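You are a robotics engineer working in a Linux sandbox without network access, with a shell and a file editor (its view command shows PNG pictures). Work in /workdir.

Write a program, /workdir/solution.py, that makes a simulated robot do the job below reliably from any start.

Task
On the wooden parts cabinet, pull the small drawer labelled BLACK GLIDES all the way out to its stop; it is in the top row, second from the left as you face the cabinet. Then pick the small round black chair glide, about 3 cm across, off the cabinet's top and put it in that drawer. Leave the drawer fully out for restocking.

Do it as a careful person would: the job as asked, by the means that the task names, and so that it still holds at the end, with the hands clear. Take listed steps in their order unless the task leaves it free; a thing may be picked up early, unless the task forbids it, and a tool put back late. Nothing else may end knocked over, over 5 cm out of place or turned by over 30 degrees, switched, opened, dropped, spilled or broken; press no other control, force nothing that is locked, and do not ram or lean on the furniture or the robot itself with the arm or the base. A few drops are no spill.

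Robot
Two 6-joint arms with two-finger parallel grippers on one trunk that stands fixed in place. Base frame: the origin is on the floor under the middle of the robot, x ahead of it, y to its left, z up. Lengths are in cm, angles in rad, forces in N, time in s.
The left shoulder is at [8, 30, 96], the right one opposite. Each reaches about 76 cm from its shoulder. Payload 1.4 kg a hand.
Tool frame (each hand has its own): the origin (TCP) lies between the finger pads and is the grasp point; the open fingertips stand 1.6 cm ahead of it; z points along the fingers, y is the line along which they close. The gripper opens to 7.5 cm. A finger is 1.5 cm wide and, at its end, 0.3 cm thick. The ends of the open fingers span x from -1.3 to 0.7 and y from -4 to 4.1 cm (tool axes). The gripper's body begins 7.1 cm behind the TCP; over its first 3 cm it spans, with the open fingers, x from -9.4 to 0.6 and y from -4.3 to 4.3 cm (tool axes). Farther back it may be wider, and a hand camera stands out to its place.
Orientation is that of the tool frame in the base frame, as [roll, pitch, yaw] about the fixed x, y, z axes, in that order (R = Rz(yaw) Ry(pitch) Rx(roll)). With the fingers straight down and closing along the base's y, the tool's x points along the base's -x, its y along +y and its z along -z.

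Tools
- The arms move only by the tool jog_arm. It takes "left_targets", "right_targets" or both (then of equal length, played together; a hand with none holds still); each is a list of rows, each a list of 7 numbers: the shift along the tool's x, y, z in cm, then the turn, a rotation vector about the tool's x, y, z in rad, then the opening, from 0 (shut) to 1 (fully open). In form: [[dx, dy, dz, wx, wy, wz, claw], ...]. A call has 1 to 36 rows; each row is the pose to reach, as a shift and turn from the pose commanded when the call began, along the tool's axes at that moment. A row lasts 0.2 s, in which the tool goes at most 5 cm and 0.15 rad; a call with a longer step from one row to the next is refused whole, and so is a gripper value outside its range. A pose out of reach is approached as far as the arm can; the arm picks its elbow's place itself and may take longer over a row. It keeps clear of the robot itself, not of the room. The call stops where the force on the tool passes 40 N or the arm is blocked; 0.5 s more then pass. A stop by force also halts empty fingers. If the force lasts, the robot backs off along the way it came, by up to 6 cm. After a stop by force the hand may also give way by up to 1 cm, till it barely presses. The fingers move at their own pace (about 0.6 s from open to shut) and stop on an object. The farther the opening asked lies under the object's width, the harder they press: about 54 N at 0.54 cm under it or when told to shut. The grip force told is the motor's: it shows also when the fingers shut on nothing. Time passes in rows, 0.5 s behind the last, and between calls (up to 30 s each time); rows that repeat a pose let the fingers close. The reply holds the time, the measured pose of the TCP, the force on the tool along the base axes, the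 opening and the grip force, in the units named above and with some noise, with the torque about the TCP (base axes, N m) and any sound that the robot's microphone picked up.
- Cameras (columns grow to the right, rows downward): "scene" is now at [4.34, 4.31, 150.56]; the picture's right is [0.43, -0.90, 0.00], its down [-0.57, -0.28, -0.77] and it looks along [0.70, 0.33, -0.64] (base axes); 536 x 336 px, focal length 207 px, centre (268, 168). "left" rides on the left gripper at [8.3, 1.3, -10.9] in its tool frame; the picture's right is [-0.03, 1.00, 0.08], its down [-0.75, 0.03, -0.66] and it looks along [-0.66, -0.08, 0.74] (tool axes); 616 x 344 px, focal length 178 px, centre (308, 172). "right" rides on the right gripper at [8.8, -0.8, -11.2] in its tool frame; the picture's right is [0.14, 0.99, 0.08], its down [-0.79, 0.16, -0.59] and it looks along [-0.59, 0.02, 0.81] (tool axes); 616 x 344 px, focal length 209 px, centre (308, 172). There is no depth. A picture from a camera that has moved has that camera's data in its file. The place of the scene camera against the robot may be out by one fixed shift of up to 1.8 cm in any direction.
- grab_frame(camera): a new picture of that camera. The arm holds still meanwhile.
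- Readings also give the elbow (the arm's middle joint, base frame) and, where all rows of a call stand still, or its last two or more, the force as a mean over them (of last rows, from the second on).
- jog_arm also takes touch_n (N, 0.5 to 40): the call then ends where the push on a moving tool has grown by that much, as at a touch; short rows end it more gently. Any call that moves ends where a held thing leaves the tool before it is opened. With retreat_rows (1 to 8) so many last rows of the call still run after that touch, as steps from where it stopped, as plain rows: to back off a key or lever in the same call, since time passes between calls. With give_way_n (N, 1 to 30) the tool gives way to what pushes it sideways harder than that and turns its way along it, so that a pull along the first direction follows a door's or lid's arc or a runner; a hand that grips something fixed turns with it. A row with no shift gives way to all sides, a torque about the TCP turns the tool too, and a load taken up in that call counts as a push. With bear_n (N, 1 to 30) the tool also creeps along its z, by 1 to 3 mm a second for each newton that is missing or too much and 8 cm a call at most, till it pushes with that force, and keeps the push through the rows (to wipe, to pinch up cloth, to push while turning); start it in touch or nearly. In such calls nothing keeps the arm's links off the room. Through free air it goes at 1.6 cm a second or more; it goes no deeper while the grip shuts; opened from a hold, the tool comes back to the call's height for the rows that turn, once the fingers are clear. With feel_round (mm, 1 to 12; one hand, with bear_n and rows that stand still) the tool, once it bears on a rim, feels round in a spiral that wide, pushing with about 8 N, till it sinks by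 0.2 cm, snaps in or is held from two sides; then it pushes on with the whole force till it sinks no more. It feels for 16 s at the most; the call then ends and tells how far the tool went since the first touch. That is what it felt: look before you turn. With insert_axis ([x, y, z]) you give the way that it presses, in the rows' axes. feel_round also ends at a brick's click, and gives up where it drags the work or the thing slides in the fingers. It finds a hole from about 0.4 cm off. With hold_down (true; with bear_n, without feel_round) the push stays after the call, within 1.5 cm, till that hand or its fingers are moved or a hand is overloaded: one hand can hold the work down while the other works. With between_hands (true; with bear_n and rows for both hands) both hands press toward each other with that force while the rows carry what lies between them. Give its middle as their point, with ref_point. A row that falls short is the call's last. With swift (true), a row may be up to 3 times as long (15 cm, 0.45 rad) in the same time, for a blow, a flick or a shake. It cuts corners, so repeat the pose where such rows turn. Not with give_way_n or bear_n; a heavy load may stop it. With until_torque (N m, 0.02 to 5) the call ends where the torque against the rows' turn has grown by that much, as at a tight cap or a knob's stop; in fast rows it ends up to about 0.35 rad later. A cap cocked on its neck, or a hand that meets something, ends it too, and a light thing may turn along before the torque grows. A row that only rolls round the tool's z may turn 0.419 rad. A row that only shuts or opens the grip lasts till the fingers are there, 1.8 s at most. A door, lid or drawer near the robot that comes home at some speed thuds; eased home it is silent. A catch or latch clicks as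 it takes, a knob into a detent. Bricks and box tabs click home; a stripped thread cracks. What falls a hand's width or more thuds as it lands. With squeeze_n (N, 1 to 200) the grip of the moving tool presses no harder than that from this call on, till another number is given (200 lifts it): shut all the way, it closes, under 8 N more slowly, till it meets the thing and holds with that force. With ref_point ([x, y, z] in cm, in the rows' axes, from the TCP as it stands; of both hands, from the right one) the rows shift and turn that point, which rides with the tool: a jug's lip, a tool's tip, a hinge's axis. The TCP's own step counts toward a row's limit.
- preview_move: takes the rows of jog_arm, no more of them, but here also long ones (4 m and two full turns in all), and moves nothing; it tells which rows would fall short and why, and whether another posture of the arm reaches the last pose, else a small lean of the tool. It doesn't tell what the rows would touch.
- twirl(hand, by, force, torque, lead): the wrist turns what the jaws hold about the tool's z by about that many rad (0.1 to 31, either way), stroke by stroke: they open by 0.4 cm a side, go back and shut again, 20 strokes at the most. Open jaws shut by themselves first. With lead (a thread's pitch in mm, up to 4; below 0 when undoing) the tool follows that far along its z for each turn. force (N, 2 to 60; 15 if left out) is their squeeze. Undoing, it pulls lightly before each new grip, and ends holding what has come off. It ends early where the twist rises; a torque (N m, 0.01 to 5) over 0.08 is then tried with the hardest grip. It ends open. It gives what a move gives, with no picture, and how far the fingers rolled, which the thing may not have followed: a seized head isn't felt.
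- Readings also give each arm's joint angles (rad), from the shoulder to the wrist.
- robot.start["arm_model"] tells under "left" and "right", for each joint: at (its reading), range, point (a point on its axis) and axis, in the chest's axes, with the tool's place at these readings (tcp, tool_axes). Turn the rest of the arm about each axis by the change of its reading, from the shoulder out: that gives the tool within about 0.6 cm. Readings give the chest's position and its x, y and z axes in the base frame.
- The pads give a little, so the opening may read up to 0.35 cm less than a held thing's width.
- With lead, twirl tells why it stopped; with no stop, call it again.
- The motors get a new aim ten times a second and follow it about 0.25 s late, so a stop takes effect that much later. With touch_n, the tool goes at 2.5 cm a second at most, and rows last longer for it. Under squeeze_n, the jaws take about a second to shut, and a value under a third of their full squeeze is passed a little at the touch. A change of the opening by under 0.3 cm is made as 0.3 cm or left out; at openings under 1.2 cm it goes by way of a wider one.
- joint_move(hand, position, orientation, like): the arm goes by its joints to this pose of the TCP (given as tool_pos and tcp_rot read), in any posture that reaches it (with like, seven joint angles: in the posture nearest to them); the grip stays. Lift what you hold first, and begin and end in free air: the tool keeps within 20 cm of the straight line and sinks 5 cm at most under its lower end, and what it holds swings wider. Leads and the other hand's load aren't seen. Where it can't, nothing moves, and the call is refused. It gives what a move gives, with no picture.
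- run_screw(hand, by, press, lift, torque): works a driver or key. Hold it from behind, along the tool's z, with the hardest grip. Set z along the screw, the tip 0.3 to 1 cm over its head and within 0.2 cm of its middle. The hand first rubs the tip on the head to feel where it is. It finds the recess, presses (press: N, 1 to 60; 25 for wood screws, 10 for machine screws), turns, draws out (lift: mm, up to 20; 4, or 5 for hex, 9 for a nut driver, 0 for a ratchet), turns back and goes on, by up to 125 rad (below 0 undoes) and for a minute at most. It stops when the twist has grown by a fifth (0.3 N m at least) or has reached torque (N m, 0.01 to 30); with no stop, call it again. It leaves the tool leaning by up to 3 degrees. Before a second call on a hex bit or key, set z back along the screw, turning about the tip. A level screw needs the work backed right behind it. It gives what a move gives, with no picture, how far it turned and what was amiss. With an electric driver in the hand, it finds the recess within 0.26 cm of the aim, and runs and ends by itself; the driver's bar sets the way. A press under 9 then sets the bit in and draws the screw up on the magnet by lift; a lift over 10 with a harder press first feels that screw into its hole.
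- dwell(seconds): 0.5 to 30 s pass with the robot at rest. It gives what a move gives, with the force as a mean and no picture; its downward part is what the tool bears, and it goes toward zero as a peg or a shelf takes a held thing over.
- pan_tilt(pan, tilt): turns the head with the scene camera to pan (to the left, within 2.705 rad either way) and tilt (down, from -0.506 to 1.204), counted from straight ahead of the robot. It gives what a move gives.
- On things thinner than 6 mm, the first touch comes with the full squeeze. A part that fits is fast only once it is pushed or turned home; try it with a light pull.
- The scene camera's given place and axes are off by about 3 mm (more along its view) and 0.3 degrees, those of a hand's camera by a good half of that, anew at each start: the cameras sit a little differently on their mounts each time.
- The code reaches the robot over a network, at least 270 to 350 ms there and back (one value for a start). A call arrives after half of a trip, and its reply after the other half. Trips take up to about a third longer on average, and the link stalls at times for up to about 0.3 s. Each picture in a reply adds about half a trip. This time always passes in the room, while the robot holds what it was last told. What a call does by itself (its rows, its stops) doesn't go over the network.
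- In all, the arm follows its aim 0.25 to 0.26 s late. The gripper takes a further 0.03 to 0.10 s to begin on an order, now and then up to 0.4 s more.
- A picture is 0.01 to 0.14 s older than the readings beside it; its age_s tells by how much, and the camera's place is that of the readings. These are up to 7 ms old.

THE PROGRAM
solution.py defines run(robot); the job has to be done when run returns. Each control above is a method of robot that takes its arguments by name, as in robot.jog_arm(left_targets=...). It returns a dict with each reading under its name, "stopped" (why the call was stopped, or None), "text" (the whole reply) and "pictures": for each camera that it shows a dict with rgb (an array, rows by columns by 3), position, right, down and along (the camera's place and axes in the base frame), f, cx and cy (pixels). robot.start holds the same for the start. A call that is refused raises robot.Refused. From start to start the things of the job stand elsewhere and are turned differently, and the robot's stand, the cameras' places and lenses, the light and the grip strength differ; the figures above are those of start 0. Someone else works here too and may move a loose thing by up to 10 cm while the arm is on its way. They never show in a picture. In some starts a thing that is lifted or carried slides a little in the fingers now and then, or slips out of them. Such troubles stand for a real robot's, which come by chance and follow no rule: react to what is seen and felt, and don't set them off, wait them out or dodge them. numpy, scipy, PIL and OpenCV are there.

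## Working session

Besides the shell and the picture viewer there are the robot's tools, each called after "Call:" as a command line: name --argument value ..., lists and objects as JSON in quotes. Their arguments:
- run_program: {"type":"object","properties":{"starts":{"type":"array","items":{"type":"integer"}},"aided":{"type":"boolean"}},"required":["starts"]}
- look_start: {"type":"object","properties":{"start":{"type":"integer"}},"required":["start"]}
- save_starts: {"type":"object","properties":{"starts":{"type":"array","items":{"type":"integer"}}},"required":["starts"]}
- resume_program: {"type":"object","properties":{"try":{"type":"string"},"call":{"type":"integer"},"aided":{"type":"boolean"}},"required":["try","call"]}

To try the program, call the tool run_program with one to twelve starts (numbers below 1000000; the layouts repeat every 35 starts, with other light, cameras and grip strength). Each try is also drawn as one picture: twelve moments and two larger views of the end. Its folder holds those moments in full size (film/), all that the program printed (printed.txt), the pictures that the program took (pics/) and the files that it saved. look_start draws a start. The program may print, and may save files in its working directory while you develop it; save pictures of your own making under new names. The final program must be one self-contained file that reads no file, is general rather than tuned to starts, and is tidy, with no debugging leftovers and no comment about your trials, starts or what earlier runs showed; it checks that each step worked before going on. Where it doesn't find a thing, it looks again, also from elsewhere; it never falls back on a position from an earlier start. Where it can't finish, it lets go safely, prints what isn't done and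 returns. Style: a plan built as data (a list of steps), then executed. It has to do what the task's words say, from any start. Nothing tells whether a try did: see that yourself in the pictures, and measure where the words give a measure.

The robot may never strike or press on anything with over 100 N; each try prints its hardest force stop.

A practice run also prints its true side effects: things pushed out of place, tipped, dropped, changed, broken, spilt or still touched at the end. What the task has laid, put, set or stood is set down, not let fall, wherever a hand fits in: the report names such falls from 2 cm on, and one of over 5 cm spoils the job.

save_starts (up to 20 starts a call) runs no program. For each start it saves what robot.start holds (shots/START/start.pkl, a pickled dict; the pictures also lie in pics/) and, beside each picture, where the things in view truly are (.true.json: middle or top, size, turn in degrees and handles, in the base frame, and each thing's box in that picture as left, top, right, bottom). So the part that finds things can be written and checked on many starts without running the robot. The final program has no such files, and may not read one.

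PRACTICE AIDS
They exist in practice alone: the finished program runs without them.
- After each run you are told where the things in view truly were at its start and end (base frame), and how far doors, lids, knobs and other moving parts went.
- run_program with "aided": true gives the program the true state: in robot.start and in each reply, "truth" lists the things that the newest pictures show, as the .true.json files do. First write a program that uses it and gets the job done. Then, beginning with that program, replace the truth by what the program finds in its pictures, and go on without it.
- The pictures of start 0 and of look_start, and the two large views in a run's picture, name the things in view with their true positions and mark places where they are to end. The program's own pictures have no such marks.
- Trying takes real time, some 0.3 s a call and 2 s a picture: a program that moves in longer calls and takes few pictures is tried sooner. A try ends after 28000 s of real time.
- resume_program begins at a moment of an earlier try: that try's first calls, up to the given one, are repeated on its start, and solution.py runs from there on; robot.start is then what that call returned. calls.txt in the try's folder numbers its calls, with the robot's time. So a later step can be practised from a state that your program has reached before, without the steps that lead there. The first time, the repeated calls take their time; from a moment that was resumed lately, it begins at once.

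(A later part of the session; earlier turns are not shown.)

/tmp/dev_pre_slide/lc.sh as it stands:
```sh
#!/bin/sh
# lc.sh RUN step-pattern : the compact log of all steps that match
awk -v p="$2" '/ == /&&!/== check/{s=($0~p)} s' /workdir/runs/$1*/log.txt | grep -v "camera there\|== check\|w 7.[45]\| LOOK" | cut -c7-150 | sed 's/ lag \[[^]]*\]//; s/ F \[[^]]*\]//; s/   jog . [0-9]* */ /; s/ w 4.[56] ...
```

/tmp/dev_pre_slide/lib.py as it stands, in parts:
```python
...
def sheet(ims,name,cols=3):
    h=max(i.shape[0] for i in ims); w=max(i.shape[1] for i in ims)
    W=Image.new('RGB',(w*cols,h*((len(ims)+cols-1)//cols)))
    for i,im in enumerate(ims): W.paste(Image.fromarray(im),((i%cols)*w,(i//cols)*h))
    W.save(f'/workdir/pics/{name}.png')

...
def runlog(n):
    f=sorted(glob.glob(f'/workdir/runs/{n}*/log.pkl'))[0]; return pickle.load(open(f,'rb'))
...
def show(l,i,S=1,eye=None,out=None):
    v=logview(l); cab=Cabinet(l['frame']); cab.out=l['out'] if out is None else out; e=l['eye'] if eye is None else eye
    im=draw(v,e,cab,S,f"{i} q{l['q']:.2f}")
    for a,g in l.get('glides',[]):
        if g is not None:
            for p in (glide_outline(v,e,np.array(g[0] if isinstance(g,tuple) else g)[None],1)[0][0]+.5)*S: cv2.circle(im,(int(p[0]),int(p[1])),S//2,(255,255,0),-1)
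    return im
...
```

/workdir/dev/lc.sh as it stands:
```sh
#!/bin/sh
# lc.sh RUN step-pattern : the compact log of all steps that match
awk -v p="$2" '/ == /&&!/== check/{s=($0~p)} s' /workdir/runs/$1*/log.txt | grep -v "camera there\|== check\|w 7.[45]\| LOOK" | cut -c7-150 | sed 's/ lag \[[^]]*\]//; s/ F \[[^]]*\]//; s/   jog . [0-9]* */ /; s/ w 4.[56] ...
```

```bash
cd /workdir/dev; cat > sh3.py <<'E'
from lib import *
ims=[]
for run,idx in eval(sys.argv[1]):
    st,L=runlog(run)
    for i in idx: ims.append(show(L[i],i,1))
sheet(ims,'a',2)
E
python3 sh3.py "[('032_start1072',[12,13]),('032_start1075',[12,14])]"
```

```text
(no output)
```

View /workdir/pics/a.png

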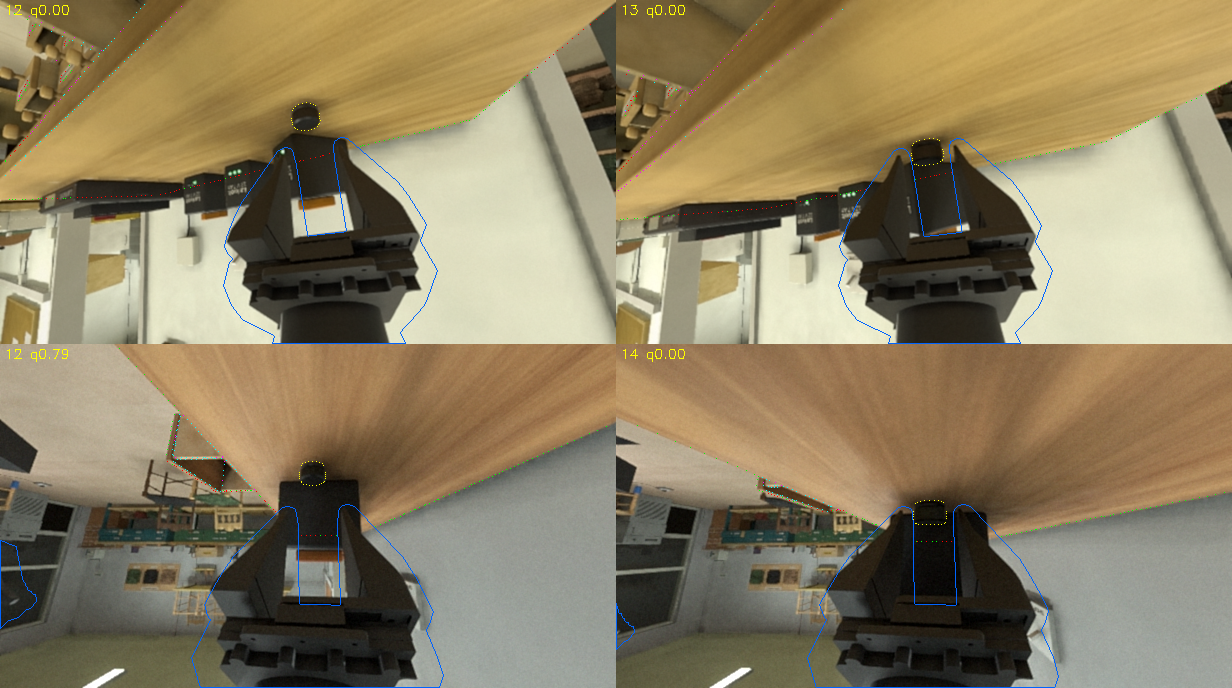

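```bash
cd /workdir/dev; grep "==\|GLIDE\|CHOOSE\|FAILED" ../runs/032_start1065/log.txt | grep -v "camera there" | sed -n '8,90p' | cut -c1-150 | awk '/GLIDE/{printf " |%s %s %s",$3,$4,$5; next}{printf "\n%s",$0}'; echo;  ./lc.sh 032_start1065 "draw the|pick the" | cut -c1-1500
```

```text
  80.3 == find the glide find_glide |5 [-12.37,17.42,0] 0.54 |6 [-22.48,18.77,0] 0.38 |7 [-12.08,17.09,0] 0.84
 117.7 == make room for the hand make_room |8 [-18.76,18.08,0] 0.22 |9 [-12.12,17.22,0] 0.47 |10 [-14.37,27.62,0] 0.41 |11 [-12.22,16.98,0] 0.86 |13 [-11.92,17.01,0] 0.85 |14 [-15.64,9.77,0] 0.47 |15 [-10.79,26.74,0] 0.32 |16 [-18.77,18.4,0] 0.6
 266.1 == draw the glide within reach slide_glide
 266.1 CHOOSE d can get at the glide [('l',1.2,-0.13),('r',-2.15,-11.03)] -> l [[-12,16,3],[-18,16,3],[-18,16,1]] |17 [-11.68,16.97,-0.07] 0.86 |18 [-11.73,17.03,0.02] 0.85 |19 [-11.82,17.06,0.1] 0.73 |20 [-11.85,17.08,0.17] 0.71
 324.0 == check glide_is_handy |21 [-12.78,17.84,0] 0.63 |22 [-15.89,9.79,0] 0.49 |23 [-10.86,27.27,0] 0.54 |24 [-24.97,-0.9,0] 0.55 |25 [-24.61,20.08,0] 0.3 |26 [24.99,7.69,0] 0.44 |27 [-5.81,-3.66,-10.07] 0.24 |28 None 0.0 |29 [5.46,-5.5,-10.07] 0.25
 423.7 FAILED 0 the glide is not to be seen
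 423.7 == find the glide find_glide |30 [-14.57,18.93,0] 0.11 |31 [-12.66,17.98,0] 0.59 |32 [-21.64,8.73,0] 0.3 |33 [-13.92,18.02,0] 0.57 |34 [13.6,19.9,0] 0.43 |35 [10.12,20.41,0] 0.33 |36 [-5.9,-8.13,-10.07] 0.14 |37 [-5.25,-1.9,-10.07] 0.18 |38 [4.48,-12.32,-10.07] 0.32
 536.6 FAILED 1 the glide is not to be seen
 536.6 == find the glide find_glide |39 [-12.83,12.45,0] 0.07 |40 [-12.63,18.11,0] 0.58 |41 [-12.23,17.76,0] 0.86
 568.4 == draw the glide within reach slide_glide
 568.4 CHOOSE d can get at the glide [('l',0.98,-0.48),('r',-2.15,-11.03)] -> l [[-13,17,2],[-18,11,2],[-18,12,2]] |42 [-12.02,16.94,0.21] 0.77 |43 [-12.04,17.26,0.35] 0.73 |44 [-12.09,17.18,0.41] 0.51 |45 [-12.05,17.47,0.58] 0.57
 621.4 == check glide_is_handy |46 [-14,17.45,0] 0.73 |47 [-16.28,9.97,0] 0.57
 650.4 CHOOSE re no hand can grip it [('l',0.51,-1.75),('r',-2.15,-10.77)] -> l [-14.6,17.1,1.6] z[0.77,0.59,-0.26] y[-0.53,0.81,0.25]
 650.4 == pick the glide up pick_glide
 650.4 CHOOSE he glide to the drawer [('l',0.5,-1.62),('r',-2.15,-10.89)] -> l [-14.6,17.1,1.7] z[0.71,0.63,-0.33] y[-0.57,0.78,0.25] |48 [-13.29,16.46,0.43] 0.75
 691.2 == check glide_is_held
 691.2 == carry the glide to the drawer carry_glide
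 691.2 CHOOSE 't get into the drawer [('l',1.18,-0.13)] -> l [-0.2,-6.8,-7.9] z[0.57,0.21,-0.79] y[-0.07,0.98,0.21]
 703.7 == check glide_is_held
 703.7 == set the glide down in it set_glide_down
 734.1 == check glide_is_in |51 [-0.92,-6.46,-10.07] 0.68
 741.0 == put back what was moved put_battery_back
 780.8 == check battery_is_back
 780.8 == leave the drawer fully out drawer_is_out
 789.5 == take the hands away clear_hands
 == draw the glide within reach slide_glide|CHOOSE d can get at the glide [('l',1.2,-0.13),('r',-2.15,-11.03)] -> l [[-12,16,3],[-18,16,3],[-18,16,1]]|[-25.7,-36.9,8.77] w 0.0 |[-13.72,12.96,8.9] w 0.0 |GLIDE 17 [-11.68,16.97,-0.07] 0.86|T [-12.76,14.01,6.64] w 0.0 |GLIDE 18 [-11.73,17.03,0.02] 0.85|T [-12.35,15.33,4.83] w 0.0 |[-12.07,16.28,4.25] w 0.0 |[-12.07,16.41,3.38] w 0.0 |[-12.13,16.07,3.28] w 0.0 |[-12.13,16.04,3.29] w 0.0 |[-12.12,15.96,4.12] w 0.0 |[-12.12,15.96,4.12] w 0.0 |[-12.12,16,4.12] w 0.0 |GLIDE 19 [-11.82,17.06,0.1] 0.73|[-12.17,16.02,3.96] w 0.0 |GLIDE 20 [-11.85,17.08,0.17] 0.71|[-12.27,16.22,3.72] w 0.0 |[-12.18,16.25,3.28] w 0.0 |[-12.16,16.84,3.02] w 0.0 |[-12.15,16.9,2.97] w 0.0 |[-12.12,17,2.84] w 0.0 |[-16.27,16.34,1.49] w 0.0 |T [-16.24,16.43,4.05] w 0.0 |T [-17.14,13.94,6.09] w 0.0 |[-12.31,-4.65,21.1] w 0.0 |GLIDE 21 [-12.78,17.84,0] 0.63|GLIDE 22 [-15.89,9.79,0] 0.49|GLIDE 23 [-10.86,27.27,0] 0.54|GLIDE 24 [-24.97,-0.9,0] 0.55|GLIDE 25 [-24.61,20.08,0] 0.3|GLIDE 26 [24.99,7.69,0] 0.44|GLIDE 27 [-5.81,-3.66,-10.07] 0.24|GLIDE 28 None 0.0|GLIDE 29 [5.46,-5.5,-10.07] 0.25|FAILED 0 the glide is not to be seen
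== draw the glide within reach slide_glide|CHOOSE d can get at the glide [('l',0.98,-0.48),('r',-2.15,-11.03)] -> l [[-13,17,2],[-18,11,2],[-18,12,2]]|[-21.95,5.91,10.51] w 0.0 |[-15.52,15.1,8.37] w 0.0 |GLIDE 42 [-12.02,16.94,0.21] 0.77|T [-14.49,15.26,5.46] w 0.0 |GLIDE 43 [-12.04,17.26,0.35] 0.73|T [-13.45,15.84,5.39] w 0.0 |[-12.54,16.53,4.38] w 0.0 |[-12.55,16.59,3.48] w 0.0 |[-12.57,16.6,3.47] w 0.0 |[-12.6,16.56,3.51] w 0.0 |[-12.6,16.46,3.48] w 0.0 |[-12.6,16.45,3.49] w 0.0 |[-12.65,16.46,3.51] w 0.0 |GLIDE 44 [-12.09,17.18,0.41] 0.51|[-12.66,16.37,3.57] w 0.0 |[-12.68,16.28,3.56] w 0.0 |[-12.65,16.26,4.23] w 0.0 |[-12.69,16.28,4.44] w 0.0 |[-12.71,16.42,4.84] w 0.0 |[-12.6,16.39,3.81] w 0.0 |GLIDE 45 [-12.05,17.47,0.58] 0.57|[-12.55,16.56,4.22] w 0.0 |[-12.69,16.79,4.36] w 0.0 |[-12.66,16.74,3.98] w 0.0 |[-12.75,17,3.54] w 0.0 |[-12.65,17.11,3.48] w 0.0 |[-12.63,17.23,3.43] w 0.0 |[-12.58,17.32,3.37] w 0.0 |[-18.02,11.48,0.65] w 0.0 |T [-17.85,11.4,1.34] w 0.0 |T [-20.59,9.85,3.21] w 0.0 |[-8.73,-4.86,18.06] w 0.0 |GLIDE 46 [-14,17.45,0] 0.73|GLIDE 47 [-16.28,9.97,0] 0.57|CHOOSE re no hand can grip it [('l',0.51,-1.75),('r',-2.15,-10.77)] -> l [-14.6,17.1,1.6] z[0.77,0.59,-0.26] y[-0.53,0.81,0.25]
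== pick the glide up pick_glide|CHOOSE he glide to the drawer [('l',0.5,-1.62),('r',-2.15,-10.89)] -> l [-14.6,17.1,1.7] z[0.71,0.63,-0.33] y[-0.57,0.78,0.25]|[-25.97,-36.99,8.62]|[-18.09,13.13,8.72]|[-17.51,14.46,7.16]|GLIDE 48 [-13.29,16.46,0.43] 0.75|T [-15.44,14.81,3.89]|T [-14.64,15.44,3.84]|[-13.75,15.95,2.42]|[-13.78,16.16,2.38]|[-13.75,16.33,2.22]|[-13.74,16.47,1.53] w 1.41 |[-15.41,14.72,4.26] w 1.41 
```

```bash
cd /workdir/dev; ls; wc -l p*.py; cat p8_job.py
```

```text
bak
bundle.py
calib.py
common.py
dbg.py
e1.py
e2.py
ed.py
fits.pkl
hard.pkl
hfits.pkl
lc.sh
lg.sh
lib.py
meas.pkl
mk.sh
mont.py
o5.txt
o6.txt
oa.txt
ob.txt
p1_geom.py
p2_arm.py
p3_room.py
p4_see.py
p5_path.py
p6_robot.py
p7_choose.py
p8_job.py
r1.py
sh.py
sh2.py
sh3.py
t1.py
t10.py
t11.py
t12.py
t13.py
t14.py
t15.py
t16.py
t2.py
t20.py
t21.py
t22.py
t23.py
t24.py
t25.py
t26.py
t27.py
t28.py
t29.py
t3.py
t30.py
t31.py
t32.py
t33.py
t34.py
t35.py
t36.py
t37.py
t38.py
t39.py
t4.py
t40.py
t41.py
t42.py
t5.py
t50.py
t51.py
t52.py
t53.py
t54.py
t55.py
t56.py
t6.py
t7.py
t8.py
t9.py
x1.py
x2.py
x3.py
x4.py
xlib.py
zm.py
   81 p1_geom.py
  108 p2_arm.py
  194 p3_room.py
  330 p4_see.py
   79 p5_path.py
  297 p6_robot.py
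  232 p7_choose.py
  402 p8_job.py
 1723 total
# ---------------------------------------------------------------- the job

# A battery that is moved: by which arm, its grip where it belongs and where it is now, and a map with both places.
Moved = namedtuple("Moved", "arm home now clutter")


class Job:
    """The robot, what it knows so far, and the steps of the job."""

    def __init__(self, robot):
        self.robot, self.readings = robot, dict(robot.start)
        self.arms = [Arm(self, side) for side in ("left", "right")]
        self.cabinet = self.glide = self.carrier = self.taken_at = self.hold = None
        self.moved = None

    def call(self, control, **arguments):
        try:
            reply = getattr(self.robot, control)(**arguments)
        except self.robot.Refused as refusal:
            raise Failed(f"{control} was refused: {refusal}") from refusal
        self.readings.update(reply)
        return reply

    def view(self, camera):
        picture = self.call("grab_frame", camera=camera)["pictures"][camera]
        return View(picture, [part for arm in self.arms for part in arm.parts(camera)])

    def views_of(self, patch, span, distance, count, gauge=False):
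        """Pictures of a patch by the hands' cameras, each from another place."""
        eyes = []
        for _ in range(count):
            choice = best_of([viewpoint(arm, patch, span, distance, eyes) for arm in self.arms],
                             "no hand can bring its camera there")
            eyes.append(choice.pose @ choice.arm.model.camera)
            choice.arm.reach(choice.pose, FULL_OPEN)
            sight = choice.arm.glance(gauge)
            if sight:
                yield sight

    @property
    def out(self):
        return self.cabinet.out[WANTED]

    @property
    def holding(self):
        return self.carrier is not None and self.carrier.opening == 0 and 1.0 < self.carrier.width < 3.4

    @property
    def stowed(self):
        return self.glide is not None and self.glide[2] < RIM_Z

    @property
    def taken(self):
        return self.holding or self.stowed

    # -- looking round

    def find_cabinet(self):
        pan, tilt = self.readings["head pan, tilt"]
        for more_pan, more_tilt in ((0, 0), (0.3, 0.1), (-0.3, 0.1), (0.9, 0), (-0.9, 0), (1.6, 0), (-1.6, 0)):
            if more_pan:
                self.call("pan_tilt", pan=float(np.clip(pan + more_pan, -2.7, 2.7)), tilt=min(tilt + more_tilt, 1.2))
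            view = self.view("scene")
            quality, frame = max((fit_cabinet(view, guess) for guess in cabinet_guesses(view)), key=lambda fit: fit[0])
            if quality > 0.65:
                self.cabinet = Cabinet(frame)
                return
        raise Failed("the head camera doesn't show the cabinet")

    def clear_hands(self):
        for arm in self.arms:
            _, y, z = arm.pose[:3, 3]
            if y > TOP_Y[0] and 0 < z < BATTERY_HEIGHT + 4 and self.cabinet.clutter.distance(arm.pose[None, :3, 3]) < 0:
                arm.creep(shift((BATTERY_HEIGHT + 5 - z) * Z) @ arm.pose)
            arm.fold()

    def views_of_top(self):
        """Pictures of the top, which map the batteries anew: over the drawer and left of it, then farther right."""
        clutter = Clutter()
        for x, count in ((-9, 4), (16, 2)):
            for view, eye in self.views_of(shift(x, 10, 0), (15, 16), 34, count):
                clutter.carve(view, eye, battery_pixels(view, eye))
                self.cabinet.clutter = clutter
                yield view, eye, (TOP_X[0], x + 22)

    def map_top(self):
        if next(self.views_of_top(), None) is None:
            raise Failed("the hands' cameras don't show the top")

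    def survey_top(self, views):
        best = NO_SIGHTING
        for count, (view, eye, xs) in enumerate(self.views_of_top(), 1):
            sighting = spot_glide(view, eye, self.cabinet.clutter, xs, TOP_Y, 0)
            best = max(best, sighting, key=lambda sighting: sighting.merit)
            if count >= views and best.merit > SURE:
                break
        return best

    def survey_drawers(self):
        patch = pose(turn(X, np.pi / 2 - 0.04 * self.out), (0, FRONT_Y[0] - self.out, -10))
        for _ in self.views_of(patch, (14, 6), 25, 3, gauge=True):
            if self.cabinet.seen[WANTED]:
                return
        raise Failed("the drawer's label is not to be seen")

    def survey_tray(self):
        best, front = NO_SIGHTING, FRONT_Y[1] - self.out
        for view, eye in self.views_of(shift(0, (front + TOP_Y[0]) / 2, FLOOR_Z), (5.5, 4.5), 30, 3):
            sighting = spot_glide(view, eye, self.cabinet.clutter, INNER_X, (front, TOP_Y[0] + 3), FLOOR_Z)
            best = max(best, sighting, key=lambda sighting: sighting.merit)
            if best.merit > SURE:
                break
        return best

    # -- the drawer

    def pull_drawer(self):
        """Pulls until the stop is felt, with a new grip where the overhang, the joints or a slip call for it."""
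        for _ in range(5):
            goals = [TRAVEL] + [goal for goal in (6.5, 11.5) if goal > self.out + 2][:1]
            options = [(knob_grip(arm, self.out, goal), goal) for goal in goals for arm in self.arms]
            choices = [choice._replace(pose=(choice.pose, goal), merit=choice.merit + 0.6 * (goal == TRAVEL))
                       for choice, goal in options]
            arm, (grip, goal) = best_of(choices, "no hand can get at the knob")[:2]
            if self.pull(arm, grip, goal):
                break

    def pull(self, arm, grip, goal):
        def at_knob(back):
            return shift(-self.out * Y) @ grip @ shift(-back * Z)

        arm.reach(at_knob(4.5), KNOB_OPENING)
        arm.look(gauge=True)
        arm.approach(at_knob(2.8))
        arm.look(gauge=True)
        arm.arrive(at_knob(2.2), 1.0)
        arm.arrive(at_knob(0))
        try:
            arm.grip(0)
            return self.draw_out(arm, goal)
        finally:
            arm.relax()
            arm.grip(KNOB_OPENING)
            arm.creep(arm.pose @ shift(-3 * Z))

    def draw_out(self, arm, goal):
        """Draws the gripped knob toward the goal. Tells whether the drawer's stop was felt."""
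        shut_y = arm.pose[1, 3] + self.out
        strokes = [(max(min(goal, TRAVEL - 1) - self.out, 0), 1.0)] + [(0.8, 0.4)] * (9 if goal == TRAVEL else 0)
        if not 1.3 < arm.width < 2.8:
            raise Failed("the knob is not in the fingers")
        for count, (length, step) in enumerate(strokes):
            before = arm.pose[1, 3]
            arm.push(-length * Y, step)
            self.cabinet.out[WANTED] = min(shut_y - arm.pose[1, 3], TRAVEL)
            if arm.width < 1.3:
                break
            if count > 1 and before - arm.pose[1, 3] < 0.25 and self.out > TRAVEL - 1.5:
                self.cabinet.out[WANTED] = TRAVEL
                return True
        return False

    def drawer_is_out(self):
        self.survey_drawers()
        if self.out < TRAVEL - 0.5:
            raise Failed(f"the drawer is {self.out:.1f} cm out, of {TRAVEL}")
        self.cabinet.out[WANTED] = TRAVEL

    # -- the glide

    def find_glide(self, views=2):
        self.glide = None
        found = on_top = self.survey_top(views)
        if on_top.merit <= SURE:
            found = self.survey_tray()
            if found.merit < max(LIKELY, on_top.merit):
                raise Failed("the glide is not to be seen")
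        self.glide = found.place

    def transfers(self):
        return [transfer(arm, self.glide) for arm in self.arms]

    def slides(self):
        return [glide_slide(arm, self.glide) for arm in self.arms]

    def access(self):
        """How easily the glide can be gripped or slid."""
        return easiest(self.transfers() + self.slides()).ease

    def lies_well(self):
        """Whether the glide is fairly easy to grip, or at least easier to grip than to slide."""
        ease = easiest(self.transfers()).ease
        return ease > FAIR_EASE or ease > easiest(self.slides()).ease

    def close_in(self, arm, planned, opening):
        """Brings the hand to a pose that was planned for the glide, and gives it as the camera has corrected it."""
        def corrected(view, eye):
            if eye[2, 3] < 0.5:
                return goal
            merit, glide = track_glide(view, eye, self.glide)
            if merit < PLAUSIBLE or abs(glide[2]) > 0.8:
                arm.creep(standoff(arm, planned))
                raise Failed("the glide no longer lies where it was seen")
            return shift(glide - self.glide) @ planned

        goal = planned
        arm.reach(standoff(arm, planned), opening)
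        goal = corrected(*arm.look())
        arm.approach(backed(goal, 3.5))
        for _ in range(3):
            goal = corrected(*arm.picture())
            if arm.miss(goal) < 0.35:
                break
            arm.arrive(goal, 0.7)
        return goal

    def slide_glide(self):
        """Draws the glide under the fingertips to where it is easier to grip."""
        arm, (start, end, _) = best_of(self.slides(), "no hand can get at the glide")[:2]
        self.close_in(arm, shift(Z) @ start, 0)
        try:
            arm.settle(start)
            arm.push((end - start)[:3, 3], 0.25)
        finally:
            arm.creep(shift(2 * Z) @ arm.pose)
            arm.creep(standoff(arm, shift(-2 * Z) @ arm.pose))

    def glide_is_handy(self):
        self.find_glide()
        best_of(self.transfers(), "the glide still lies where no hand can grip it")

    def pick_glide(self):
        arm, grip = best_of(self.transfers(), "no hand can bring the glide to the drawer")[:2]
        self.taken_at = self.close_in(arm, grip, GLIDE_OPENING)
        if abs(grip[2, 1]) > 0.15:  # a leaning hand rests its lower finger, so that the upper one catches the rim
            arm.push(-(0.5 + (arm.pose - self.taken_at)[2, 3]) * Z, 0.3)
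        self.carrier = arm
        arm.grip(0)
        arm.move(backed(self.taken_at, 4), 0.6)

    def glide_is_held(self):
        if not self.holding:
            raise Failed("the glide is not in the fingers")

    def carry(self, goal):
        arm, corners, ease, _ = carrying_way(self.carrier, self.carrier.pose, goal)
        if ease > LEAST_EASE:
            arm.walk(np.concatenate([between(a, b, 0.2) for a, b in zip(corners, corners[1:])]))
        else:
            arm.travel(goal)

    def carry_glide(self):
        self.hold = best_of([drawer_hold(self.carrier, self.taken_at)], "the hand can't get into the drawer").pose
        self.carry(raised(self.hold, OVER_DRAWER))

    def set_glide_down(self):
        arm = self.carrier
        for height in (OVER_DRAWER - 2, 2.5):
            arm.look()
            arm.approach(raised(self.hold, height))
            self.glide_is_held()
        self.let_down(self.hold)
        arm.creep(raised(self.hold, 4))
        arm.move(raised(self.hold, OVER_DRAWER), 1.0)

    def let_down(self, place):
        """Lowers the glide until it rests, about at that pose of the hand, and lets it go."""
        arm = self.carrier
        arm.settle(place)
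        self.glide_is_held()
        arm.push(0.6 * Z, 0.3)
        arm.grip(arm.width + 1.0)
        self.glide = None

    def glide_is_in(self):
        merit, place = self.survey_tray()
        if merit < PLAUSIBLE:
            raise Failed("the glide is not to be seen in the drawer")
        self.glide = place

    def return_glide(self):
        self.carry(backed(self.taken_at, 3))
        self.carrier.arrive(raised(self.taken_at, 1), 1.0)
        self.let_down(self.taken_at)
        self.carrier.creep(backed(self.taken_at, OVER_GLIDE))

    # -- a battery that is in the way

    def make_room(self):
        """Where a closer look still finds no good way to get at the glide, moves the battery that hinders it."""
        self.find_glide(views=4)
        ease, clutter = self.access(), self.cabinet.clutter
        if ease > FAIR_EASE:
            return
        remedy = next(self.remedies(clutter, max(ease + 0.2, FAIR_EASE)), None)
        self.cabinet.clutter = clutter
        if remedy:
            self.move_battery(*remedy)
            self.find_glide(views=4)

    def remedies(self, clutter, ease):
        """Tries out on the map which moves of a battery would give that easy an access to the glide."""
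        for battery in clutter.batteries(self.glide)[:2]:
            self.cabinet.clutter = others = clutter.marked(battery, False)
            for goal in places_aside(battery, others, self.glide) if self.access() > ease else ():
                self.cabinet.clutter = others
                move = easiest([battery_move(arm, battery, goal) for arm in self.arms])
                self.cabinet.clutter = others.marked(goal, True)
                if move.ease > LEAST_EASE and self.access() > ease:
                    home, aside = move.pose
                    yield Moved(move.arm, home, home, clutter.marked(goal, True)), aside

    def move_battery(self, battery, end):
        """Draws it by its handle, which bears a part of its weight, and notes where it is left."""
        arm, home, start, self.cabinet.clutter = battery
        arm.reach(backed(start, OVER_GLIDE), GLIDE_OPENING)
        arm.glance()
        arm.approach(backed(start, 3.5))
        arm.arrive(start, 0.8)
        arm.grip(0)
        arm.push(1.5 * Z, 0.4)
        try:
            for _ in range(2):
                if not 0.6 < arm.width < 3:
                    raise Failed("the battery's handle is not in the fingers")
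                arm.push((end - arm.pose)[:3, 3] * [1, 1, 0], 0.4)
        finally:
            arm.relax()
            now = shift((arm.pose - start)[:3, 3] * [1, 1, 0]) @ start
            self.moved = battery._replace(now=now) if apart(now, home) > 2 else None
            arm.grip(GLIDE_OPENING)
            arm.creep(backed(now, OVER_GLIDE))

    def put_battery_back(self):
        self.move_battery(self.moved, self.moved.home)

    def battery_is_back(self):
        if self.moved:
            raise Failed("the battery doesn't stand where it stood")


# ---------------------------------------------------------------- the plan

Step = namedtuple("Step", "name do check back_to needless", defaults=(None, None, lambda job: False))
TRIES = 8

PLAN = [
    Step("find the cabinet", Job.find_cabinet),
    Step("fold the arms", Job.clear_hands),
    Step("look over the top", Job.map_top),
    Step("look at the drawer", Job.survey_drawers),
    Step("pull the drawer out to its stop", Job.pull_drawer, Job.drawer_is_out, "look at the drawer"),
    Step("find the glide", Job.find_glide, None, None, lambda job: job.taken),
    Step("make room for the hand", Job.make_room, None, "find the glide",
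         lambda job: job.taken or job.moved or easiest(job.transfers()).ease > FAIR_EASE),
    Step("draw the glide within reach", Job.slide_glide, Job.glide_is_handy, "find the glide",
         lambda job: job.taken or job.lies_well()),
    Step("pick the glide up", Job.pick_glide, Job.glide_is_held, "find the glide", lambda job: job.taken),
    Step("carry the glide to the drawer", Job.carry_glide, Job.glide_is_held, "find the glide", lambda job: job.stowed),
    Step("set the glide down in it", Job.set_glide_down, Job.glide_is_in, "find the glide", lambda job: job.stowed),
    Step("put back what was moved", Job.put_battery_back, Job.battery_is_back, None, lambda job: not job.moved),
    Step("leave the drawer fully out", Job.drawer_is_out, None, "look at the drawer"),
    Step("take the hands away", Job.clear_hands),
]

# Where the plan can't be finished, each of these steps is tried on its own.
RETREAT = [
    Step("put the glide back on the top", Job.return_glide, None, None, lambda job: not job.holding),
    Step("put back what was moved", Job.put_battery_back, Job.battery_is_back, None, lambda job: not job.moved),
    Step("take the hands away", Job.clear_hands, None, None, lambda job: not job.cabinet),
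]


def execute(job, steps):
    """Does the steps in their order, going back where one fails. Gives the names of those left undone."""
    names, failures, index = [step.name for step in steps], [0] * len(steps), 0
    while index < len(steps) and failures[index] < TRIES:
        step = steps[index]
        try:
            if not step.needless(job):
                step.do(job)
                if step.check:
                    step.check(job)
            index += 1
        except Failed as failure:
            print(f"{step.name}: {failure}")
            failures[index] += 1
            if failures[index] < TRIES:
                index = names.index(step.back_to or step.name)
    return names[index:]


def run(robot):
    job = Job(robot)
    undone = execute(job, PLAN)
    if not undone:
        print("Done: the glide lies in the drawer, and the drawer is fully out.")
        return
    for step in RETREAT:
        left = execute(job, [step])
        undone = [name for name in undone if name != step.name] + left
    print("Not done: " + "; ".join(undone) + ".")
```

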